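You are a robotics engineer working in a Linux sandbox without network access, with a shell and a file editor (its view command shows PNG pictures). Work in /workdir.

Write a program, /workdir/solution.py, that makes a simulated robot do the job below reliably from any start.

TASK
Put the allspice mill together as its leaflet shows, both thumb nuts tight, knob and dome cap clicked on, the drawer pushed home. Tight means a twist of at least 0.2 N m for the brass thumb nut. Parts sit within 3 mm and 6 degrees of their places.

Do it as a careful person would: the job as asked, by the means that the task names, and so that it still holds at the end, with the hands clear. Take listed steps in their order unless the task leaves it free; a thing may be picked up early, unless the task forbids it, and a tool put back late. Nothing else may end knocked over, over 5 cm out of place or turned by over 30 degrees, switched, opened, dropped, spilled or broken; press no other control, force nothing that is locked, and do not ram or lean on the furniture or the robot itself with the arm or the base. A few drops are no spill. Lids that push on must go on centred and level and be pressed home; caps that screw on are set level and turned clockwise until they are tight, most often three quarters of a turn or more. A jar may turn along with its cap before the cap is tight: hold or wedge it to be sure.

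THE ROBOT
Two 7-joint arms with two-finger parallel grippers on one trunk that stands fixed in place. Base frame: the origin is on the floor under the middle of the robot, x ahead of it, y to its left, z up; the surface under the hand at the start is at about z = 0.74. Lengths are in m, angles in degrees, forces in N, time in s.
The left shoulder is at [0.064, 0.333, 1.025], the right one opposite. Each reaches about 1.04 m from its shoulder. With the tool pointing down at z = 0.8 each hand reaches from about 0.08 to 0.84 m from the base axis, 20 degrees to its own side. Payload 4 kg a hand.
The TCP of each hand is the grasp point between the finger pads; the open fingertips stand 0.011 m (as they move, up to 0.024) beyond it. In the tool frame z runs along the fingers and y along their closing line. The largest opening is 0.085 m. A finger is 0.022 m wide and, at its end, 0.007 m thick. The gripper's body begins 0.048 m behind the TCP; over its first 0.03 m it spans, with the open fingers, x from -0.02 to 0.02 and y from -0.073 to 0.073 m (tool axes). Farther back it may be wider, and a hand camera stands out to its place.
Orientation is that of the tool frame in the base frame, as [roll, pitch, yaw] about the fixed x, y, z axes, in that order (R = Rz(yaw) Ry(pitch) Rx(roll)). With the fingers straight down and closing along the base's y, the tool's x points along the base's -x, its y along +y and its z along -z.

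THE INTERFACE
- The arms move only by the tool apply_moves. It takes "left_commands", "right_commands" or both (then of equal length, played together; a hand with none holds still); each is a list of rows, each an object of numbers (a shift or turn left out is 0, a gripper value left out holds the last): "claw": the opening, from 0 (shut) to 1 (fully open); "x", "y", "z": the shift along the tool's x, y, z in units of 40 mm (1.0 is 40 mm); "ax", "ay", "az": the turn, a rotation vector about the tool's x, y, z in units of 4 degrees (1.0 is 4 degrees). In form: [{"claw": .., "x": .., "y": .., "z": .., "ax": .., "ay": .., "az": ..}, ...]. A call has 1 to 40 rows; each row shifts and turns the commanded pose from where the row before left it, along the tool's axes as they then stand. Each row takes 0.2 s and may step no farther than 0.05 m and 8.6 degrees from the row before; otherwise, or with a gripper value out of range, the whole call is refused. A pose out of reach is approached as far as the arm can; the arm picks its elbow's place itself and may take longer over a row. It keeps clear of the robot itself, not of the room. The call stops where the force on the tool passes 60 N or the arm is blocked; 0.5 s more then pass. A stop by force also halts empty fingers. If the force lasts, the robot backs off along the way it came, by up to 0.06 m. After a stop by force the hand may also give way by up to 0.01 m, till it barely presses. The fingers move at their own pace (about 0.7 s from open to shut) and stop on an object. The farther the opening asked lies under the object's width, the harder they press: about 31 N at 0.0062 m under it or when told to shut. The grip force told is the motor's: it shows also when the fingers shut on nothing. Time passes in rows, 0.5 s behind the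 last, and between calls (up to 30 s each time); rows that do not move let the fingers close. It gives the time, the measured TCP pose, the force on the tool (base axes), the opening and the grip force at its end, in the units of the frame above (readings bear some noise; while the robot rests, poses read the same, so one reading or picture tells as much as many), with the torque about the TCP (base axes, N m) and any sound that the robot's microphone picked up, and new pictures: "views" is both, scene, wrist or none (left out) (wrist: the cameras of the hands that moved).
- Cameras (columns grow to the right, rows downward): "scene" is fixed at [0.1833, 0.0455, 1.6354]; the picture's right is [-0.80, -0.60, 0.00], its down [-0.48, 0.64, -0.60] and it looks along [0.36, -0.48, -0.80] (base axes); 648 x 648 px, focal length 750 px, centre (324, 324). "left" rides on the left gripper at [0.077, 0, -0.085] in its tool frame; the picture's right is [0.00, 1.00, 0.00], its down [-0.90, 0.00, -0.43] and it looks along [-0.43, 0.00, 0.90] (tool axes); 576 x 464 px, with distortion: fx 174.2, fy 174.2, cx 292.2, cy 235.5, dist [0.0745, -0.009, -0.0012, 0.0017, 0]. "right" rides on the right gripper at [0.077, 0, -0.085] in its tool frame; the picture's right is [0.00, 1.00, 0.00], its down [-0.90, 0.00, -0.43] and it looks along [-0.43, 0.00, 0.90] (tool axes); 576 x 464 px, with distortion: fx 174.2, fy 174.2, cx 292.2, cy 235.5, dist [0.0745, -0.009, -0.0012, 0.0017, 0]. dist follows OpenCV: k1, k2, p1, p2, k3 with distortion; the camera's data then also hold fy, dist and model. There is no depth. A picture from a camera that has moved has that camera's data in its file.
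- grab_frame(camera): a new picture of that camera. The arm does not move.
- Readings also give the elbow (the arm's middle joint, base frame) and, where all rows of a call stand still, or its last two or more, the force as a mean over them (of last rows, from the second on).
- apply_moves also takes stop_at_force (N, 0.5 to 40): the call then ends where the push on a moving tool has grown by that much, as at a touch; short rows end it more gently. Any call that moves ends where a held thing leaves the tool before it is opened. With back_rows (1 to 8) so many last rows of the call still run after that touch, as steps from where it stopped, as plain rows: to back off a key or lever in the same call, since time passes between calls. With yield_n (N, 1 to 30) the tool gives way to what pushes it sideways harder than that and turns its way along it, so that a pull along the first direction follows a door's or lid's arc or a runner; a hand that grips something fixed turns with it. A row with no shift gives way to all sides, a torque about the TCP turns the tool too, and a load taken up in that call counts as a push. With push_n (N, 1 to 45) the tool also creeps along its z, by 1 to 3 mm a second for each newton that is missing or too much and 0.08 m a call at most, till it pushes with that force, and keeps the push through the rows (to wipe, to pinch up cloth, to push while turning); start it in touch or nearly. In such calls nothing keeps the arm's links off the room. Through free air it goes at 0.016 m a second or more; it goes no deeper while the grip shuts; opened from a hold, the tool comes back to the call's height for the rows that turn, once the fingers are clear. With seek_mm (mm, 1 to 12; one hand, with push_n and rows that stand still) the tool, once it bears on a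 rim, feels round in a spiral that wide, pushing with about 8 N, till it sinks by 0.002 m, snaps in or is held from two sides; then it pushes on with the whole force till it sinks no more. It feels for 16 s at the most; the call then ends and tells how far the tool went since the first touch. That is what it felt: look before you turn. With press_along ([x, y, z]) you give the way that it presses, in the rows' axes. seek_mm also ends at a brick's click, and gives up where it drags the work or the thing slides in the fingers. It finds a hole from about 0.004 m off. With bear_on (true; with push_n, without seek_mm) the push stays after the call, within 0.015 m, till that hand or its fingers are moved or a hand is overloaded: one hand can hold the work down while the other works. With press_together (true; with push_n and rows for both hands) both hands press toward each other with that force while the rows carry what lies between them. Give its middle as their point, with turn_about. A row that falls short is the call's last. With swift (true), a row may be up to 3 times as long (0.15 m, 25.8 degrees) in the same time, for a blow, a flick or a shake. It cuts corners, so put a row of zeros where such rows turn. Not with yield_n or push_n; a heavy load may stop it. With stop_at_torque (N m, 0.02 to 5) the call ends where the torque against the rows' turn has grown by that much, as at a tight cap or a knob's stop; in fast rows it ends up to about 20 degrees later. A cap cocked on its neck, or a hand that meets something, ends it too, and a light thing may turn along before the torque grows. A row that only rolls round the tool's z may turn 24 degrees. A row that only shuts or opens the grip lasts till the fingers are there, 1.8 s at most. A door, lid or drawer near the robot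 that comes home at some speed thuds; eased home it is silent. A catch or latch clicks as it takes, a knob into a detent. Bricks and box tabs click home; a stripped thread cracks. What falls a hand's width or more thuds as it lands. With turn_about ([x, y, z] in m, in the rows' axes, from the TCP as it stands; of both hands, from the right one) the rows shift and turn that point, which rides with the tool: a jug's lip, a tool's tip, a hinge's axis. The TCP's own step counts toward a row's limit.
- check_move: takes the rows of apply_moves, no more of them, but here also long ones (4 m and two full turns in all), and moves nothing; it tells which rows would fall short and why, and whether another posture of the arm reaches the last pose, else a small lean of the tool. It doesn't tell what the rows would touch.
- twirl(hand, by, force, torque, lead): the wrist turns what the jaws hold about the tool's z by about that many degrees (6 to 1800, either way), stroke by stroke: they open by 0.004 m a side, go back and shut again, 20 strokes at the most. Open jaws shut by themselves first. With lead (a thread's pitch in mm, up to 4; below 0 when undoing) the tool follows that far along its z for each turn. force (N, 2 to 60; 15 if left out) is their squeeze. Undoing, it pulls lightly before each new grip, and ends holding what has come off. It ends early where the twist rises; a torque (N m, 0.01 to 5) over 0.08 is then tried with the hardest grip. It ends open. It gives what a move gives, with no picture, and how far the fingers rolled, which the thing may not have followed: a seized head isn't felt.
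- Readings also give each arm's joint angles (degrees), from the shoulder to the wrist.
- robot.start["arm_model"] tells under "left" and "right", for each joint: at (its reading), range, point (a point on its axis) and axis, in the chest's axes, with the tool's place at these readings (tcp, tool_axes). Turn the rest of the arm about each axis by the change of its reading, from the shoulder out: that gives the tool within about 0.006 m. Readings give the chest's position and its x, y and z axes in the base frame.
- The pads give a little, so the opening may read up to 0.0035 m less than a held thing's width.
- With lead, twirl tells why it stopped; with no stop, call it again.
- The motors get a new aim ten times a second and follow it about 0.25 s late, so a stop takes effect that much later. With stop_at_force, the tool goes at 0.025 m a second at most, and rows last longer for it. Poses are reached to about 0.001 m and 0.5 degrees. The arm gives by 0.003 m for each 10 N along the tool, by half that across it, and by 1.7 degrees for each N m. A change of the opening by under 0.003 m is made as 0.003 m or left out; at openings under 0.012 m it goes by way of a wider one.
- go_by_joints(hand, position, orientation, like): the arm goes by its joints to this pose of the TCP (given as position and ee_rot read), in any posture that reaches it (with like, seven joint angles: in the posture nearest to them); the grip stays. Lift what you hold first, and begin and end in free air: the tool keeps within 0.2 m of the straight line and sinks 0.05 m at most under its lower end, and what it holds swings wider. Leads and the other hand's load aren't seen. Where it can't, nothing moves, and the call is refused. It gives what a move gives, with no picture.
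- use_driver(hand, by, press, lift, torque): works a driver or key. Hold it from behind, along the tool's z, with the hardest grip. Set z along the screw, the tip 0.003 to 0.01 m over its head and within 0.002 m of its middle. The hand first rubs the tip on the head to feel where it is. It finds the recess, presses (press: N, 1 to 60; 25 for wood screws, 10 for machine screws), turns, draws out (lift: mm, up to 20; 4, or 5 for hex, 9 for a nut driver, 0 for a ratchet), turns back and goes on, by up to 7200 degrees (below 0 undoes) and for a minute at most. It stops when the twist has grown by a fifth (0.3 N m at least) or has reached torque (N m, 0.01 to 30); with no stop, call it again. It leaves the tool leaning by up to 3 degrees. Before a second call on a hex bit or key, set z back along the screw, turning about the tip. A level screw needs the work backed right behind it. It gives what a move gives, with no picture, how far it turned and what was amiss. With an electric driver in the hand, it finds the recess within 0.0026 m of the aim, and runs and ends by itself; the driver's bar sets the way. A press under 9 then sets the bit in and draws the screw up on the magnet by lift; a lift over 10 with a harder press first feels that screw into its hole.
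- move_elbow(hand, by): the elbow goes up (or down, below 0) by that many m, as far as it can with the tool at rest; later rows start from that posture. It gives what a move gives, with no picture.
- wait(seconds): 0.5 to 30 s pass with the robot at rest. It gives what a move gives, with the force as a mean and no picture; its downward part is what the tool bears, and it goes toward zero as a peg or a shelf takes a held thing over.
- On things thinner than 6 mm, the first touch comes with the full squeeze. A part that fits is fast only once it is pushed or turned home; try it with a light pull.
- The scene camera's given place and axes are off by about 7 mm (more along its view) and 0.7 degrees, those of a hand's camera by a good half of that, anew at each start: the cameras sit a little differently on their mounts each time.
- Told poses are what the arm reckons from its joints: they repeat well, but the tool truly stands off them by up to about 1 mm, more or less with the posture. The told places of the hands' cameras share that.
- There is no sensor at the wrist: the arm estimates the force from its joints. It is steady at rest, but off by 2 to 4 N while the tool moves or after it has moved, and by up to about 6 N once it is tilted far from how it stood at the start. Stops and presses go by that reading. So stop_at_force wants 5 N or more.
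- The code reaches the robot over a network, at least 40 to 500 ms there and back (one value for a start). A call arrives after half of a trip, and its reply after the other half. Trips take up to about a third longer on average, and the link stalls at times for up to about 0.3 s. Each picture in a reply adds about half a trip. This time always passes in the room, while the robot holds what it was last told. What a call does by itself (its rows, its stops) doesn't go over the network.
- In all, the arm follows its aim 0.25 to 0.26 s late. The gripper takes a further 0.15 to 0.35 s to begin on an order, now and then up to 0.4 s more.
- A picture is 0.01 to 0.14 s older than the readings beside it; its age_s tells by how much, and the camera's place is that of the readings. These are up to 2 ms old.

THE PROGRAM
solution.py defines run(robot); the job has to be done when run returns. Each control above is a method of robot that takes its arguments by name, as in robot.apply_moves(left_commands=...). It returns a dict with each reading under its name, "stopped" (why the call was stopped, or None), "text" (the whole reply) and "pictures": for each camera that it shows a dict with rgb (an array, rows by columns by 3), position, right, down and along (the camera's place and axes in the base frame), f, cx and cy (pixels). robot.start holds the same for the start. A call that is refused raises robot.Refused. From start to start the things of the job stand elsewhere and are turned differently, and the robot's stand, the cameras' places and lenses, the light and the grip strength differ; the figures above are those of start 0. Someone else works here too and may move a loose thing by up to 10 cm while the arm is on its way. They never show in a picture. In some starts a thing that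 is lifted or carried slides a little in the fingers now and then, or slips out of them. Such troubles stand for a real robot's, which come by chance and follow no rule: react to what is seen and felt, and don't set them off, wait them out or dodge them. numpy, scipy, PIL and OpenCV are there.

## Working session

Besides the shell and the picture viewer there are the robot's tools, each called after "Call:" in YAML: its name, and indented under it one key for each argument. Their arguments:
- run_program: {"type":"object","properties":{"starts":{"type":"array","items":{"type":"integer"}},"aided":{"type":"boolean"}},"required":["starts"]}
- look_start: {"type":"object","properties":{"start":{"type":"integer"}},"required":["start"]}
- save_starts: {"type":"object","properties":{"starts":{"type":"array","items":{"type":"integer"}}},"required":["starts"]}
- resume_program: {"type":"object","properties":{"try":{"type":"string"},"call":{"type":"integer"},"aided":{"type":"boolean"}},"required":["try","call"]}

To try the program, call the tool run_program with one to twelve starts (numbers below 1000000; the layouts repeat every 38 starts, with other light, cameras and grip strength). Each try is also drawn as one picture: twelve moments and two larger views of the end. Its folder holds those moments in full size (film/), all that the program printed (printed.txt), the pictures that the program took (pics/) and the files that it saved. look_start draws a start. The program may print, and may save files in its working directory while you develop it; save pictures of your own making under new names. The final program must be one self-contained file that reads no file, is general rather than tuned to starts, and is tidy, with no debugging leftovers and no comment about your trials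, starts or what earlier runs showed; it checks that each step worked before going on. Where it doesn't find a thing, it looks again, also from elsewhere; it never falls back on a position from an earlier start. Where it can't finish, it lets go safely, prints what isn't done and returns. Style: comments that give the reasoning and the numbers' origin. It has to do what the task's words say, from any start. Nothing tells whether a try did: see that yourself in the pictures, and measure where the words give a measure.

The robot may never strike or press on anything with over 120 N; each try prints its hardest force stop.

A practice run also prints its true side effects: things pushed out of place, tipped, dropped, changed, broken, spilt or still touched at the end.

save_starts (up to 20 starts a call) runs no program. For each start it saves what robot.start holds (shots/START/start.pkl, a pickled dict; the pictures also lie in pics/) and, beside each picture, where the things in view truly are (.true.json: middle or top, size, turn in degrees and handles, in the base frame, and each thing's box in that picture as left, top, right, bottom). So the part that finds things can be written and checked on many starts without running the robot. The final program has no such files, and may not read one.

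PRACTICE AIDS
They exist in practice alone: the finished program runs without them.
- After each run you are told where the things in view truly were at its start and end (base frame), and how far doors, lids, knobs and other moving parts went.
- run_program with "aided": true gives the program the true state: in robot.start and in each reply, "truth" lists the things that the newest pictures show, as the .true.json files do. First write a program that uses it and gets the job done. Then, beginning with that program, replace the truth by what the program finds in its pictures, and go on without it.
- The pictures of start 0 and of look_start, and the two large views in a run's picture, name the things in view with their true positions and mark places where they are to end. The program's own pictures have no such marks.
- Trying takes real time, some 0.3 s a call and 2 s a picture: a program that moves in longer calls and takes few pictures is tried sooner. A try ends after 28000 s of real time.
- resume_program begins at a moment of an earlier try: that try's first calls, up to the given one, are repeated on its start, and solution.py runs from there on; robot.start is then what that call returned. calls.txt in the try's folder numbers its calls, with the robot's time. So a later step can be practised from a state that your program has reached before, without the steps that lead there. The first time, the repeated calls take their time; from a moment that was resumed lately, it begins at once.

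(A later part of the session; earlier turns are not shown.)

```bash
cd /workdir; wc -l src/*.py tmp/dbg.py tmp/mock.py; ls runs | tail -5
```

```text
   181 src/a_geometry.py
    44 src/b_parts.py
   147 src/c_camera.py
   137 src/d_fit.py
   107 src/e_search.py
   169 src/f_hand.py
   200 src/g_recognise.py
   112 src/h_grips.py
   219 src/i_bench.py
   221 src/j_handling.py
   308 src/k_job.py
   115 tmp/dbg.py
    40 tmp/mock.py
  2000 total
020_start84
020_start86
020_start89
020_start90
021_start78
```

```bash
cd /workdir; cat src/a_geometry.py src/b_parts.py src/c_camera.py
```

```text
import collections
import copy
import functools
import itertools

import cv2
import numpy as np
from scipy import ndimage
from scipy.spatial.transform import Rotation

cv2.setNumThreads(1)

# ---------------------------------------------------------------------------
# Poses: 4 x 4 matrices, in millimetres and degrees
# ---------------------------------------------------------------------------

UP = np.array([0.0, 0.0, 1.0])


def pose(place=(0, 0, 0), turn=(0, 0, 0)):
    """A pose from a place and a rotation vector."""
    T = np.eye(4)
    T[:3, :3] = cv2.Rodrigues(np.radians(np.asarray(turn, float)))[0]
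    T[:3, 3] = place
    return T


def flat(x=0.0, y=0.0, z=0.0, yaw=0.0):
    """The pose of something that stands upright."""
    return pose((x, y, z), (0, 0, yaw))


def inv(T):
    return np.linalg.inv(T)


def apply(T, points):
    return np.asarray(points, float) @ T[:3, :3].T + T[:3, 3]


def moved(T, shift):
    return pose(shift) @ T


def turn_of(T):
    return np.degrees(Rotation.from_matrix(T[:3, :3]).as_rotvec())


def yaw_of(T):
    return np.degrees(np.arctan2(T[1, 0], T[0, 0]))


def lean_of(T):
    return np.degrees(np.arccos(np.clip(T[2, 2], -1, 1)))


def wrap(angle, period=360):
    return (angle + period / 2) % period - period / 2


def norm(v):
    return np.linalg.norm(v, axis=-1)


def apart(A, B):
    """How far two poses lie from each other, seen from above."""
    return norm(A[:2, 3] - B[:2, 3])


# ---------------------------------------------------------------------------
# Solids: they tell how far a point is from them, and where a camera sees edges
# ---------------------------------------------------------------------------

def line(a, b, step):
    """Points along a straight edge and its direction; the rounded ends are left out."""
    a, b = np.array(a, float), np.array(b, float)
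    length = norm(b - a)
    share = (np.arange(n := max(int(length / step), 1)) + 1) / (n + 1)
    return np.hstack([a + share[:, None] * (b - a), np.tile((b - a) / length, (n, 1))])


class Block:
    def __init__(self, x, y, z):
        self.spans = x, y, z
        self.middle = np.mean(self.spans, axis=1)
        self.half = np.abs(np.diff(self.spans)[:, 0]) / 2

    def distance(self, points):
        out = np.abs(points - self.middle) - self.half
        return np.maximum(np.maximum(out[..., 0], out[..., 1]), out[..., 2])

    def corners(self):
        return np.array(list(itertools.product(*self.spans)), float)

    def edges(self, eye, step):
        return np.vstack([line(a, b, step) for a, b in itertools.combinations(self.corners(), 2) if np.sum(a != b) == 1])


class Lathe:
    """A turned shape, given by (radius, height) pairs from the foot up; `at` is its pose in the part."""

    def __init__(self, *profile, at=flat()):
        self.r, self.z = np.array(profile, float).T
        self.at, self.back = at, inv(at)

    def distance(self, points):
        x, y, z = np.moveaxis(apply(self.back, points), -1, 0)
        return np.maximum(np.hypot(x, y) - np.interp(z, self.z, self.r), np.maximum(self.z[0] - z, z - self.z[-1]))

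    def corners(self):
        a = np.radians(np.arange(0, 360, 30))
        return apply(self.at, np.vstack([np.c_[r * np.cos(a), r * np.sin(a), z + 0 * a] for r, z in zip(self.r, self.z)]))

    def edges(self, eye, step):
        ex, ey, ez = apply(self.back, eye)
        off, bearing = max(np.hypot(ex, ey), 1e-3), np.arctan2(ey, ex)
        sides = np.c_[np.diff(self.z), -np.diff(self.r)]
        normals = np.vstack([(0, -1), sides / norm(sides)[:, None], (0, 1)])
        found = []
        for i, (r, z) in enumerate(zip(self.r, self.z)):
            # A rim shows if it is sharp, or where the surface turns away from the eye.
            a = np.linspace(0, 2 * np.pi, max(int(2 * np.pi * r / step), 4), endpoint=False)
            c, s = np.cos(bearing + a), np.sin(bearing + a)
            below, above = (nr * (off * np.cos(a) - r) + nz * (ez - z) > 0 for nr, nz in normals[i:i + 2])
            shows = (below != above) | (normals[i] @ normals[i + 1] < 0.6)
            found.append(np.c_[r * c, r * s, z + 0 * a, -s, c, 0 * a][shows])
            # The flank above it shows along the two lines that the eye grazes.
            nr, nz = normals[i + 1]
            if nr > 0 and abs(graze := (nr * r - nz * (ez - z)) / (nr * off)) < 1:
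                for b in (bearing - np.arccos(graze), bearing + np.arccos(graze)):
                    ends = [(self.r[j] * np.cos(b), self.r[j] * np.sin(b), self.z[j]) for j in (i, i + 1)]
                    found.append(line(*ends, step))
        e = np.vstack(found)
        return np.hstack([apply(self.at, e[:, :3]), e[:, 3:] @ self.at[:3, :3].T])


def cylinder(r, z0, z1, x=0, y=0):
    return Lathe((r, z0), (r, z1), at=flat(x, y))


class Shape:
    """Solids with holes taken out of them."""

    def __init__(self, *solids, holes=()):
        self.solids, self.holes = solids, holes
        self.points = np.vstack([s.corners() for s in solids])
        self.middle = (self.points.min(axis=0) + self.points.max(axis=0)) / 2
        self.height = self.points[:, 2].max()
        self.radius = norm(self.points[:, :2]).max()

    def distance(self, points):
        d = np.min([s.distance(points) for s in self.solids], axis=0)
        for hole in self.holes:
            d = np.maximum(d, -hole.distance(points))
        return d

    def on_surface(self, points):
        """Which points are neither buried nor in thin air."""
        inside = self.distance(points[:, None] + Block(*[(-0.3, 0.3)] * 3).corners()) < 0
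        return inside.any(axis=1) & ~inside.all(axis=1)

    def hides(self, points, eye):
        """Which of the points lie behind this shape, found by walking their lines of sight."""
        way = (eye - points) / norm(eye - points)[:, None]
        size = np.hypot(self.radius, self.height)
        walked = np.maximum(-np.sum(points * way, axis=1) - size, 0.6)
        hidden = np.zeros(len(points), bool)
        going = np.flatnonzero(norm(np.cross(points, way)) < size)
        while len(going):
            at = points[going] + walked[going, None] * way[going]
            d = self.distance(at)
            hidden[going] = d < -0.1
            walked[going] += np.maximum(d, 0.6 + walked[going] / 20)
            going = going[(d >= -0.1) & (np.sum(at * way[going], axis=1) < size)]
        return hidden

    def edges(self, eye, step):
        """Points on the edges that show from the eye, each with the edge's direction."""
        e = np.vstack([s.edges(eye, step) for s in (*self.solids, *self.holes)])
        e = e[self.on_surface(e[:, :3])]
        return e[~self.hides(e[:, :3], eye)]


# ---------------------------------------------------------------------------
# The mill's parts, as measured in the hand camera's pictures. z = 0 is a part's foot.
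# ---------------------------------------------------------------------------

def around(half):
    return -half, half


POST = 52  # the two posts stand this far from the middle, along the box's x; the drawer side is its -y
PIN = 72  # from the crank's square hole to the pin for the knob, along the crank's x

SHAPES = dict(
    box=Shape(Block(around(69.5), around(69.5), (0, 10)),
              Block(around(59.5), around(57.7), (10, 53.7)),
              Block(around(65.9), around(62.9), (53.7, 67.5)),
              cylinder(24.2, 67.5, 74.4),
              *[cylinder(5.7, 67.5, 113.9, x) for x in around(POST)],
              *[cylinder(2.8, 113.9, 132.2, x) for x in around(POST)],
              holes=[cylinder(21, 67.5, 76), Block(around(30), around(3.2), (67.5, 76)),
                     *[cylinder(2.8, 56, 67.5, 0, y) for y in (-10.2, 0, 10.2)],
                     Block(around(26.9), (-57.7, 30), (10, 53))]),
    burr=Shape(cylinder(19.7, 0, 20), Block(around(24), around(3), (0, 6.2)), holes=[Lathe((14, 0), (16.6, 20))]),
    spindle=Shape(cylinder(2.5, 0, 11), Lathe((12.4, 11), (5.6, 33)), cylinder(3.9, 33, 92),
                  Block(around(2.9), around(2.9), (92, 106)), cylinder(2.55, 106, 118)),
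    hopper=Shape(cylinder(28.1, 0, 46.1), holes=[cylinder(26, 0, 46.1)]),
    bridge=Shape(Block(around(65.9), around(12), (0, 7.7)),
                 holes=[cylinder(6.5, 0, 7.7), *[cylinder(3.5, 0, 7.7, x) for x in around(POST)]]),
    nut=Shape(cylinder(8, 0, 4.5), cylinder(12.9, 4.5, 13.8), holes=[cylinder(3.2, 0, 13.8)]),
    bush=Shape(cylinder(5.8, 0, 7.6), cylinder(9.3, 7.6, 19.4), holes=[cylinder(4.35, 0, 19.4)]),
    ring=Shape(cylinder(16.9, 0.5, 13.6), holes=[cylinder(4.4, 0, 13.6)]),
    crank=Shape(Block(around(9.75), around(9.75), (0, 13.6)), Block((9.75, 73.5), around(7.5), (0, 4.5)),
                cylinder(7.5, 0, 4.5, 73.5), cylinder(2.45, 4.5, 19, PIN),
                holes=[Block(around(3.25), around(3.25), (0, 13.6))]),
    cap=Shape(Lathe((8.6, 0), (8.7, 12), (6.7, 16.7), (0.5, 17.8))),
    knob=Shape(Lathe((8.4, 0), (11.3, 5.7), (12, 11.7), (12.4, 17.7), (11.9, 22.7), (10.4, 26.2), (0.5, 27.8))),
    drawer=Shape(Block(around(25.8), (-27, 54), (0, 39)), Block(around(28.7), (-33.5, -27), (0, 39.5)),
                 Lathe((4.7, 0), (8.1, 7), (9, 11), (8.9, 15), (5.1, 18), (0.5, 18.8), at=pose((0, -33.5, 22), (90, 0, 0))),
                 holes=[Block(around(23), (-27, 51.2), (3.6, 39))]),
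)
ROUND = 'burr', 'spindle', 'hopper', 'nut', 'bush', 'ring', 'cap', 'knob'
# The stand's board, in the frame of the bridge as it is laid out above it. The spindle stands on the bridge's +y side.
STAND = Block(around(78), (-23, 77), (-23, -7))


# ---------------------------------------------------------------------------
# The gripper and its camera
# ---------------------------------------------------------------------------

OPEN = 85.0
# Where the camera is told to sit on the tool (columns: the picture's right, down, along).
TOLD_MOUNT = pose((76.9, 0, -84.2), (0, -25.48, 0)) @ flat(yaw=90)


def fingertip(width):
    """How far the fingertips stand beyond the TCP: the fingers swing on 57 mm links."""
    return np.sqrt(57 ** 2 - (width / 2 - 5.6) ** 2) - 32.5


def gripper_blocks(width):
    """Pads, finger backs, links and body in the tool frame, at this opening."""
    y, z = width / 2, fingertip(width)
    blocks = [Block(around(20), around(max(y + 31, 61)), (-95, -48))]
    for s in (-1, 1):
        blocks += [Block(around(11), (s * y, s * (y + 7)), (z - 38, z)),
                   Block(around(12), (s * (y + 5), s * (y + 14)), (z - 38, z - 11)),
                   Block(around(14), (s * (y + 5), s * (y + 22)), (z - 45, z - 26)),
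                   Block(around(20), (s * (y + 1), s * (y + 31)), (-48, z - 38))]
    return blocks


class View:
    """One picture of the hand camera, with the tool's pose and the camera's place on the tool."""

    def __init__(self, picture, width, mount=TOLD_MOUNT):
        told = np.eye(4)
        axes = np.array([picture['right'], picture['down'], picture['along']]).T
        told[:3, :3] = Rotation.from_matrix(axes).as_matrix()
        told[:3, 3] = np.asarray(picture['position']) * 1000
        self.tool = told @ inv(TOLD_MOUNT)
        self.mount, self.width = mount, width
        self.rgb = np.asarray(picture['rgb'])
        self.focal = np.array([picture['f'], picture.get('fy', picture['f'])])
        self.centre = np.array([picture['cx'], picture['cy']])
        self.dist = np.asarray(picture.get('dist', np.zeros(5)), float)

    @property
    def camera(self):
        return self.tool @ self.mount

    def but(self, **changes):
        view = copy.copy(self)
        vars(view).update(changes)
        return view

    def pixels(self, points):
        """Where points that are given in the camera's frame show in the picture."""
        x, y = np.moveaxis(points[..., :2] / np.maximum(points[..., 2:], 1), -1, 0)
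        k1, k2, p1, p2, _ = self.dist
        r2 = np.minimum(x * x + y * y, 6)  # 6 lies beyond the picture's corners
        gain = 1 + k1 * r2 + k2 * r2 * r2
        return np.stack([x * gain + 2 * p1 * x * y + p2 * (r2 + 2 * x * x),
                         y * gain + p1 * (r2 + 2 * y * y) + 2 * p2 * x * y], -1) * self.focal + self.centre

    def project(self, points):
        return self.pixels(apply(inv(self.camera), points))

    def field(self):
        return edge_field(self.rgb)

    def free(self):
        """1 where the picture shows the room, 0 on the gripper and along the border."""
        mask = np.zeros(self.rgb.shape[:2], np.uint8)
        mask[4:-4, 4:-4] = 1
        for block in gripper_blocks(self.width):
            hull = cv2.convexHull(self.pixels(apply(inv(self.mount), block.corners())).astype(np.int32))
            cv2.fillConvexPoly(mask, hull, 0)
        return cv2.erode(mask, np.ones((5, 5), np.uint8))


def sample(image, uv, how=cv2.INTER_LINEAR):
    """The image's values at a table of pixel places."""
    return cv2.remap(image, uv.astype(np.float32), None, how)


# Brightness and two colour differences. Hue counts more than in plain RGB, as steel is about as bright as the wood.
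CHANNELS = np.array([[1 / 3, 1 / 3, 1 / 3], [1, 0, -1], [0.5, -1, 0.5]])


def edge_field(rgb):
    """Per pixel a complex number: its angle is twice the edge normal's, its size goes to 1 at clear edges.

    Contrast is taken as a ratio, so shade and sun count alike; wood grain stays well under the 0.05 a pixel
    at which the size is one half."""
    level = cv2.transform(np.log(rgb.astype(np.float32) + 25), CHANNELS)
    gx, gy = (cv2.Scharr(level, cv2.CV_32F, dx, 1 - dx, scale=1 / 32) for dx in (1, 0))
    xx, yy, xy = (cv2.transform(p, np.ones((1, 3))) for p in (gx * gx, gy * gy, gx * gy))
    return np.dstack([xx - yy, 2 * xy]) / (xx + yy + 0.05 ** 2)[..., None]


# ---------------------------------------------------------------------------
# Fitting shapes to the edges in pictures
# ---------------------------------------------------------------------------

class Outline:
    """The edges that a shape at about a known pose shows in one view."""

    def __init__(self, view, shape, T, hidden_by=(), held=False):
        self.view = view
        eye = view.camera[:3, 3]
        self.scale = (inv(view.camera) @ T)[2, 3] / view.focal[0]  # mm a pixel
        e = shape.edges(apply(inv(T), eye), max(1.5 * self.scale, 0.8))
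        points = apply(T, e[:, :3])
        shows = np.ones(len(e), bool)
        for other, where in hidden_by:
            shows &= ~other.hides(apply(inv(where), points), apply(inv(where), eye))
        free = np.ones(view.rgb.shape[:2], np.uint8) if held else view.free
        if len(e):
            shows &= sample(free, view.project(points)[None], cv2.INTER_NEAREST)[0] > 0
        self.points, self.along = e[shows, :3], e[shows, 3:]
        self.share = shows.mean() if len(e) else 0.0

    def draw(self, T, mount=None):
        """The points' pixels with the shape at T, and pixels a little farther along each edge."""
        seen = inv(self.view.camera if mount is None else self.view.tool @ mount) @ T
        return [self.view.pixels(apply(seen, self.points + along * self.along)) for along in (0, 0.1)]

    def score(self, T, shifts=np.zeros((1, 3))):
        """How well the picture's edges agree with the shape at T, for each of these shifts."""
        uv, farther = self.draw(T)
        normals = (farther - uv)[:, ::-1] * (1, -1) / np.maximum(norm(farther - uv), 1e-9)[:, None]
        some = slice(None, None, 1 + len(uv) // 150)
        points = apply(inv(self.view.camera) @ T, self.points[some])
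        return agreement(self.view.field, self.view.pixels(points + (shifts @ self.view.camera[:3, :3])[:, None]), normals[some])


def nearest_edges(rgb, uv, normals, reach):
    """How far along each normal the best edge lies (pixels), and how clear it is (0 to 1)."""
    steps = np.arange(-reach - 0.75, reach + 0.8, 0.25)
    profile = sample(rgb.astype(np.float32), uv[:, None] + steps[:, None] * normals[:, None], cv2.INTER_CUBIC)
    slope = norm((profile[:, 4:] - profile[:, :-4]) @ CHANNELS.T)
    left, middle, right, steps = slope[:, :-2], slope[:, 1:-1], slope[:, 2:], steps[3:-3]
    peaks = np.where((middle > left) & (middle >= right), middle, 0)
    best = np.argmax(peaks / (1 + (2 * steps / reach) ** 2), axis=1)
    left, middle, right, peak = (a[np.arange(len(uv)), best] for a in (left, middle, right, peaks))
    between = (right - left) / np.maximum(2 * (2 * middle - left - right), 1e-6)
    contrast = peak / (profile[np.arange(len(uv)), best + 3].mean(axis=1) + 25)
    return steps[best] + 0.25 * np.clip(between, -1, 1), contrast ** 2 / (contrast ** 2 + 0.06 ** 2)
```

```bash
cd /workdir; cat src/d_fit.py src/e_search.py src/f_hand.py
```

```text
def refine(sights, x, spread, reaches=(2, 1.5, 1.5, 1.25)):
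    """Shift the numbers x until the drawn edges lie on the pictures' edges.

    `sights` are (picture, weight, draw) with draw(x) giving pixels and a second set of pixels a little farther
    along each edge. `spread` tells how far each number is likely to lie from zero."""
    x = np.array(x, float)
    for reach in reaches:
        rows, misses, weights = [], [], []
        for rgb, weight, draw in sights:
            uv, farther = draw(x)
            normals = (farther - uv)[:, ::-1] * (1, -1) / np.maximum(norm(farther - uv), 1e-9)[:, None]
            miss, clear = nearest_edges(rgb, uv, normals, reach)
            rows.append(np.array([np.sum((draw(x + d)[0] - uv) * normals, axis=1) / 0.01
                                  for d in np.eye(len(x)) * 0.01]).T)
            misses.append(miss)
            weights.append(weight * clear)
        J, miss, weight = np.vstack(rows), np.concatenate(misses), np.concatenate(weights)
        prior, step = (0.5 / np.asarray(spread, float)) ** 2, np.zeros(len(x))
        for tolerance in (1.0, 0.5, 0.35, 0.35):  # pixels; edges that miss by more count less and less
            w = weight / (1 + ((miss - J @ step) / tolerance) ** 2)
            step = np.linalg.solve(J.T @ (J * w[:, None]) + np.diag(prior), J.T @ (w * miss) - prior * x)
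        x += step
    return x


def agreement(field, uv, normals):
    """Mean match (-1 to 1) of the edge field with edges at these pixels; uv may hold many tries in its rows."""
    doubled = np.stack([normals[..., 0] ** 2 - normals[..., 1] ** 2, 2 * normals[..., 0] * normals[..., 1]], -1)
    return np.mean(np.sum(sample(field, uv) * doubled, axis=-1), axis=-1)


def grid(*spans):
    """All combinations of values from (half range, step) pairs."""
    return np.array(list(itertools.product(*[np.arange(-(n := int(half / step)), n + 1) * step for half, step in spans])))


def match(outlines, T, shifts=np.zeros((1, 3))):
    """The outlines' mean score for each shift; near and free views count most."""
    shares = [o.share / o.scale ** 2 for o in outlines]
    return np.average([o.score(T, shifts) for o in outlines], axis=0, weights=shares)


def displaced(T, frame, x):
    """T, shifted along and turned about the axes of a frame."""
    return frame @ pose(x[:3], x[3:]) @ inv(frame) @ T


def scan(outlines, T, frame, search, step):
    """Try out shifts and turns of T as far as the six numbers of `search` say. Gives the best match and its numbers."""
    turn_step = np.degrees(1.5 * step / norm(apply(inv(frame) @ T, outlines[0].points)).max())
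    shifts, best = grid(*[(half, step) for half in search[:3]]), (-1.0, None)
    for turn in grid(*[(half, turn_step) for half in search[3:]]):
        scores = match(outlines, displaced(T, frame, np.r_[0, 0, 0, turn]), shifts @ frame[:3, :3].T)
        if scores.max() > best[0]:
            best = scores.max(), np.r_[shifts[scores.argmax()], turn]
    return best


def fit(outlines, T, spread, search=(0,) * 6, frame=None):
    """The pose near T in which a thing's outlines match best, and how well they do.

    `spread` tells how far the thing is likely to be shifted along and turned about the axes of `frame` (its own,
    if none is given); 0 holds it fast. `search` tells how far each of the six is tried out first."""
    outlines = [o for o in outlines if len(o.points) >= 8]
    if not outlines:
        return T, 0.0
    frame, spread = T if frame is None else frame, np.array(spread, float)
    start = scan(outlines, T, frame, search, min(o.scale for o in outlines))[1]
    free = np.eye(6)[:, spread > 0]
    sights = [(o.view.rgb, 1.0, lambda x, o=o: o.draw(displaced(T, frame, free @ x))) for o in outlines]
    found = displaced(T, frame, free @ refine(sights, start @ free, spread @ free))
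    return found, float(match(outlines, found)[0])


def fit_upright(outlines, T, reach, turn=0.0):
    """`fit` for a thing that stands at a known height, within `reach` of T and turned by up to `turn`."""
    return fit(outlines, T, (reach + 1, reach + 1, 0, 0, 0, 2 * turn), (reach, reach, 0, 0, 0, turn))


def finger_edges():
    """Edges of the open pads and of the palm's notch, in the tool frame: the camera's own calibration target."""
    edges = []
    for s in (-1, 1):
        y = s * 42.55
        edges += [line((-10.57, y, -24), (-10.57, y, 6), 1.2), line((-7, y, 10.88), (7, y, 10.88), 1.0),
                  line((8.72, y + s, 10.88), (8.72, y + 6 * s, 10.88), 0.6),
                  line((11, y + 1.54 * s, -24), (11, y + 1.54 * s, 6), 1.5),
                  line((11, y + 2 * s, -26.28), (11, y + 7 * s, -26.28), 0.6),
                  line((9.84, 9 * s, -48.16), (9.84, 14.5 * s, -48.16), 0.4),
                  line((9.84, 1.5 * s, -49.89), (9.84, 6.5 * s, -48.55), 0.5)]
    return np.vstack(edges)


def mount_of(x):
    return TOLD_MOUNT @ pose(x[:3], x[3:6])


MOUNT_SPREAD = (3, 3, 6, 0.3, 0.3, 0.3)  # mm and degrees, from the stated tolerance of the camera's mount


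def finger_sight(views):
    """The open fingers as a sight for `refine`, and the camera's offset that they give by themselves."""
    view, edges = views[0], finger_edges()
    # The fingers stand still while the room passes behind them, so the brighter values make a clean background.
    rgb = np.sort([v.rgb for v in views], axis=0)[3 * len(views) // 4]

    def draw(x):
        back = inv(mount_of(x))
        return [view.pixels(apply(back, edges[:, :3] + along * edges[:, 3:])) for along in (0, 0.1)]

    field, x = edge_field(rgb), np.zeros(6)
    for blur, spans in ((2.0, [(10, 1), (10, 1), (22, 1.5)]), (0.7, [(2, 0.4), (2, 0.4), (3, 0.5)])):
        uv, farther = draw(x)
        normals = (farther - uv)[:, ::-1] * (1, -1) / norm(farther - uv)[:, None]
        points, shifts = apply(inv(mount_of(x)), edges[::2, :3]), grid(*spans)
        soft = cv2.GaussianBlur(field, None, blur)
        scores = np.concatenate([agreement(soft, view.pixels(points - part[:, None]), normals[::2])
                                 for part in np.array_split(shifts, 20)])
        x[:3] += shifts[scores.argmax()]
    sight = rgb, 3.0, draw
    return sight, refine([sight], x, MOUNT_SPREAD)


def calibrate(views, box_views, B):
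    """The camera's mount and the box's pose, from the open fingers and from the box as seen from several sides."""
    fingers, x = finger_sight(views)
    x = np.r_[x, np.zeros(4)]

    def box_at(x):
        return B @ flat(*x[6:])

    sights = [(view.rgb, 0.3, lambda x, o=Outline(view, SHAPES['box'], B): o.draw(box_at(x), mount_of(x)))
              for view in box_views]
    x = refine([fingers, *sights], x, (*MOUNT_SPREAD, 5, 5, 1.5, 3), (3, 2, 1.5, 1.5, 1.25))
    return mount_of(x), box_at(x)


# ---------------------------------------------------------------------------
# Finding things on the table
# ---------------------------------------------------------------------------

CELL = 2.0  # mm; about what a pixel covers from the survey's height
BENCH = (150, 1030), (-950, 110)  # x and y of the table that is searched: what the right arm reaches


class Plan:
    """The pictures laid over each other as a plan of the table, cut at any height.

    Edges that lie at that height fall on each other and stay; all others smear."""

    def __init__(self, views, region=BENCH):
        self.views = views
        self.origin = np.array(region)[:, 0]
        self.size = tuple(int(np.ceil((hi - lo) / CELL / 4)) * 4 for lo, hi in region)
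        self.cuts = {}

    def layers(self, z):
        """Each picture as it falls on the plane z, with weights that favour near and steep views."""
        xs, ys = (lo + CELL * (np.arange(0, n, 4) + 1.5) for lo, n in zip(self.origin, self.size))
        points = np.dstack([*np.meshgrid(xs, ys), np.full((len(ys), len(xs)), z)])
        for view in self.views:
            way = view.camera[:3, 3] - points
            weight = (way[..., 2] * 300 / norm(way) ** 2) ** 3 * (way @ view.camera[:3, 2] < -0.3 * norm(way))
            uv, weight = (cv2.resize(a.astype(np.float32), self.size) for a in (view.project(points), weight))
            yield sample(view.rgb, uv), weight * cv2.erode(sample(view.free, uv, cv2.INTER_NEAREST), None)

    def cut(self, z):
        if z not in self.cuts:
            field, total = 0, 0.01
            for rgb, weight in self.layers(z):
                field, total = field + edge_field(rgb) * weight[..., None], total + weight
            self.cuts[z] = cv2.GaussianBlur(field / total[..., None], None, 0.6)
        return self.cuts[z]

    def candidates(self, shape, foot, levels, period, count):
        """Poses in which the edges that a shape has at these levels match the cuts there."""
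        edges = np.vstack([s.edges(np.array([0, 0, 1e4]), 1.0) for s in (*shape.solids, *shape.holes)])
        edges = edges[(shape.on_surface(edges[:, :3])) & (np.abs(edges[:, 5]) < 0.1)]
        layers = [edges[np.abs(edges[:, 2] - level) < 2.5] for level in levels]
        half = int(shape.radius / CELL) + 2
        fields = [cv2.copyMakeBorder(self.cut(foot + level), *[half] * 4, cv2.BORDER_CONSTANT) for level in levels]
        best, yaws = np.full(self.size[::-1], -1, np.float32), np.zeros(self.size[::-1])
        for yaw in np.arange(0, period, 5) if period else [0]:
            score = 0
            for field, layer in zip(fields, layers):
                points, along = apply(flat(yaw=yaw), layer[:, :3]), apply(flat(yaw=yaw), layer[:, 3:])
                stencil = np.zeros((2 * half + 1, 2 * half + 1, 2), np.float32)
                cells = np.round(points[:, 1::-1] / CELL).astype(int).T + half
                np.add.at(stencil, tuple(cells), np.c_[along[:, 1] ** 2 - along[:, 0] ** 2, -2 * along[:, 0] * along[:, 1]])
                score = score + cv2.matchTemplate(field, stencil / sum(map(len, layers)), cv2.TM_CCORR)
            yaws[score > best] = yaw
            best = np.maximum(best, score)
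        found = []
        for _ in range(count):
            _, score, _, (i, j) = cv2.minMaxLoc(best)
            found.append((score, flat(*(self.origin + CELL * np.array([i, j])), foot, yaws[j, i])))
            cv2.circle(best, (i, j), 6, -1, -1)
        return found


def best_outlines(views, shape, T, hidden_by=(), count=4):
    """The shape's outlines in the views that show it largest and most freely."""
    middle = apply(T, (0, 0, shape.height / 2))

    def merit(view):
        way = view.camera[:3, 3] - middle
        u, v = view.project(middle).astype(int)
        inside = way @ view.camera[:3, 2] < -40 and 0 <= v < view.rgb.shape[0] and 0 <= u < view.rgb.shape[1]
        return way[2] / norm(way) ** 2 if inside and view.free[v, u] else 0

    ranked = sorted(((merit(v), i) for i, v in enumerate(views)), reverse=True)
    outlines = (Outline(views[i], shape, T, hidden_by) for m, i in ranked if m > 0.4 * ranked[0][0])
    return list(itertools.islice((o for o in outlines if o.share > 0.5), count))


def tint(outlines, T):
    """A thing's colour against the table around it: log ratios of brightness, red to green and blue to green."""
    ratios = []
    for outline in outlines:
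        view = outline.view
        hull = cv2.convexHull(outline.draw(T)[0].astype(np.float32))
        x, y, w, h = cv2.boundingRect(hull)
        x, y = max(x - 12, 0), max(y - 12, 0)
        window = np.s_[y:y + h + 24, x:x + w + 24]
        rgb, free = view.rgb[window], view.free[window] > 0
        mask = cv2.fillConvexPoly(np.zeros(free.shape, np.uint8), np.round(hull - (x, y)).astype(np.int32), 1)
        inside, outside = cv2.erode(mask, None) > 0, free & (cv2.dilate(mask, None, iterations=3) == 0)
        if inside.any() and outside.any():
            ratios.append(np.log((np.median(rgb[inside], axis=0) + 10) / (np.median(rgb[outside], axis=0) + 10)))
    r, g, b = np.median(ratios, axis=0) if ratios else np.zeros(3)
    return np.array([g, r - g, b - g])


def contrast(views, shape, T, bright, dark, channel=0):
    """How much brighter a thing is at some of its points than at others, in the views that show them all."""
    points, found = np.array([*bright, *dark], float), []
    for view in views:
        uv = view.project(apply(T, points))[None]
        if sample(view.free, uv, cv2.INTER_NEAREST).all() and not shape.hides(points, apply(inv(T), view.camera[:3, 3])).any():
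            level = (np.log(sample(view.rgb, uv)[0] + 25.0) @ CHANNELS.T)[:, channel]
            found.append(level[:len(bright)].mean() - level[len(bright):].mean())
    return float(np.median(found)) if found else None


# ---------------------------------------------------------------------------
# The arm
# ---------------------------------------------------------------------------

FINGERS_DOWN = pose(turn=(0, 180, 0))


def tool_pose(place, yaw, tilt=0.0):
    """Fingers down. At yaw 0 the camera is on the robot's side; a tilt above 0 lowers the camera."""
    return pose(place) @ flat(yaw=yaw) @ pose(turn=(0, -tilt, 0)) @ FINGERS_DOWN


def tool_angles(T):
    """Yaw and tilt of a tool pose."""
    return np.degrees(np.arctan2(-T[0, 1], T[1, 1])), np.degrees(np.arctan2(-T[2, 0], -T[2, 2]))


def between(A, B, step=45.0, turn_step=8.0):
    """Poses along the straight way from A to B; the default steps are just under a row's limits."""
    shift, turn = B[:3, 3] - A[:3, 3], turn_of(inv(A) @ B)
    n = max(int(np.ceil(max(norm(shift) / step, norm(turn) / turn_step))), 1)
    return [moved(A, shift * k / n) @ pose(turn=turn * k / n) for k in range(1, n + 1)]


def read_pose(reply, side):
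    T = pose(np.asarray(reply[side + '_position']) * 1000)
    T[:3, :3] = Rotation.from_euler('xyz', reply[side + '_ee_rot'], degrees=True).as_matrix()
    return T


def rows_through(start, poses):
    steps = [inv(A) @ B for A, B in zip([start, *poses], poses)]
    return [dict(zip(('x', 'y', 'z', 'ax', 'ay', 'az'), np.r_[s[:3, 3] / 40, turn_of(s) / 4].round(5).tolist())) for s in steps]


class Trouble(Exception):
    """A step didn't work, but may when it is tried again."""


class Hand:
    """The right hand."""

    def __init__(self, robot):
        self.robot = robot
        self.mount, self.biases, self.heard = TOLD_MOUNT, [], ''
        joints = robot.start['arm_model']['right']
        shoulder, elbow, wrist = np.array(joints['point'])[1::2] * 1000
        self.shoulder = np.array(robot.start['chest position']) * 1000 + shoulder @ np.array(robot.start['chest axes'])
        self.length = norm(np.array(joints['tcp']) * 1000 - wrist)
        self.upper_arm, self.forearm = norm(elbow - shoulder), norm(wrist - elbow)
        self.reach = self.upper_arm + self.forearm - 15  # a little short of a straight elbow
        self.note(robot.start)
        self.aim = self.T

    def note(self, reply):
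        self.reply = reply
        self.T = read_pose(reply, 'right')
        yaw, self.tilt = tool_angles(self.T)
        wound = self.middle_yaw(self.T) + reply['right_joint angles'][6]
        self.yaw = wound + wrap(yaw - wound)  # counted along with the last joint, so beyond a full turn
        self.width, self.force = reply['right_width'] * 1000, np.array(reply['right_ft_force'])
        text = reply.get('text', '')
        self.stopped = reply.get('stopped') or ('out of reach' if 'out of reach' in text else None)
        self.heard += ''.join(row for row in text.splitlines() if row.startswith('heard'))

    def send(self, rows, width=None, look=False, **options):
        """Run the rows; tells whether the arm got to the end of them."""
        if width is not None:
            rows[0]['claw'] = float(np.clip(width / OPEN, 0, 1))
        for i in range(0, len(rows), 40):
            if look and i + 40 >= len(rows):
                options['views'] = 'wrist'
            try:
                self.note(self.robot.apply_moves(right_commands=rows[i:i + 40], **options))
            except self.robot.Refused as refusal:
                raise Trouble(f'a move was refused ({refusal})') from refusal
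            if self.stopped or 'push_n' in options:
                self.aim = self.T
            if self.stopped:
                return False
        return True

    def follow(self, poses, width=None, **options):
        """Go through the poses, counted from the measured pose so that errors don't add up.

        Friction leaves the arm up to 1 mm behind its aim. Making up for all of that would overshoot, so half is left."""
        start = moved(self.T, np.clip((self.aim - self.T)[:3, 3], -1, 1) / 2)
        self.aim = poses[-1]
        return self.send(rows_through(start, poses), width, **options)

    def go(self, T, step=45.0, **options):
        return self.follow(between(self.T, T, step), **options)

    def stay(self, rows, **options):
        """Rows that stand still, for the pushing and feeling that the arm does by itself."""
        return self.send([dict(z=0.0) for _ in range(rows)], **options)

    def grip(self, width):
        return self.stay(1, width=width)

    def roll(self, yaw, **options):
        """Turn the upright tool about its own axis to this yaw; such rows may turn by 24 degrees."""
        count = int(abs(yaw - self.yaw) / 23) + 1
        return self.send([dict(az=float(self.yaw - yaw) / count / 4) for _ in range(count)], **options)

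    def view(self):
        """The picture from where the hand stands."""
        pictures = self.reply.get('pictures') or {}
        picture = pictures['right'] if 'right' in pictures else self.robot.grab_frame(camera='right')['pictures']['right']
        view = View(picture, self.width, self.mount)
        # The camera's told place is the steadier reading, but lies a constant way off the arm's own.
        self.biases.append(self.T[:3, 3] - view.tool[:3, 3])
        view.tool = moved(view.tool, np.median(self.biases, axis=0))
        return view

    def middle_yaw(self, T):
        """The yaw at which the last joint is in the middle of its range, with the hand at T."""
        return 180 + np.degrees(np.arctan2(*(T[:3, 3] - self.shoulder)[1::-1]))

    def yaw_at(self, T):
        """The yaw of T, counted so that it lies within the last joint's range."""
        return self.middle_yaw(T) + wrap(tool_angles(T)[0] - self.middle_yaw(T))

    def strain(self, T, rise=0.0):
        """A cost for how near the joints come to their ends at T and on the way up from it; under 1 is comfortable."""
        spare = min(self.spare(T), self.spare(moved(T, rise * UP)))
        twist = abs(self.yaw_at(T) - self.middle_yaw(T))  # the joint ends at 175
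        bend = self.wrist_bend(T)  # this one at 117
        return (max(1 - spare / 25, 0) ** 2 + max(-spare, 0) * 5
                + max((twist - 120) / 38, 0) ** 4 + max((bend - 95) / 15, 0) ** 4)

    def wrist(self, T):
        """The wrist's place from the shoulder, with the tool at T."""
        return T[:3, 3] - self.length * T[:3, 2] - self.shoulder

    def wrist_bend(self, T):
        """The angle between the forearm and the tool, with the elbow up."""
        x, y, z = self.wrist(T)
        far = norm((x, y, z))
        dip = np.arccos(np.clip((far ** 2 + self.forearm ** 2 - self.upper_arm ** 2) / (2 * far * self.forearm), -1, 1))
        slope, bearing = np.arcsin(z / far) - dip, np.arctan2(y, x)
        forearm = np.array([np.cos(slope) * np.cos(bearing), np.cos(slope) * np.sin(bearing), np.sin(slope)])
        return np.degrees(np.arccos(np.clip(forearm @ T[:3, 2], -1, 1)))

    def spare(self, T):
        """How much farther the arm could stretch at this pose, or fold, whichever is less."""
        far = norm(self.wrist(T))
        return min(self.reach - far, far - 270)  # the elbow's stop keeps the wrist about 245 mm from the shoulder

    def within_reach(self, T):
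        """T, drawn level toward the shoulder or away from it as far as the arm needs."""
        wrist = self.wrist(T)
        level = norm(wrist[:2])
        wanted = np.clip(level, *np.sqrt(np.maximum(np.array([270, self.reach]) ** 2 - wrist[2] ** 2, 0)))
        return moved(T, (*wrist[:2] * (wanted / level - 1), 0))

    def way_to(self, goal, pace):
        """Poses from here to the goal, which turn the way that keeps the last joint in its range."""
        start = np.r_[self.T[:3, 3], self.yaw, self.tilt]
        change = np.r_[goal[:3, 3], self.yaw_at(goal), tool_angles(goal)[1]] - start
        count = int(max(norm(change[:2]) / pace, norm(change[3:]) / 7.5)) + 1
        return [tool_pose(x[:3], *x[3:]) for x in np.linspace(start, start + change, count + 1)]

    def through(self, corners, pace=45.0, **options):
        """Go straight from corner to corner. A corner that is given twice makes a pause, so that it isn't cut."""
        corners = [self.T, *map(self.within_reach, corners)]
        return self.follow([T for A, B in zip(corners, corners[1:]) for T in between(A, B, pace + 3, 8.4)], **options)
```

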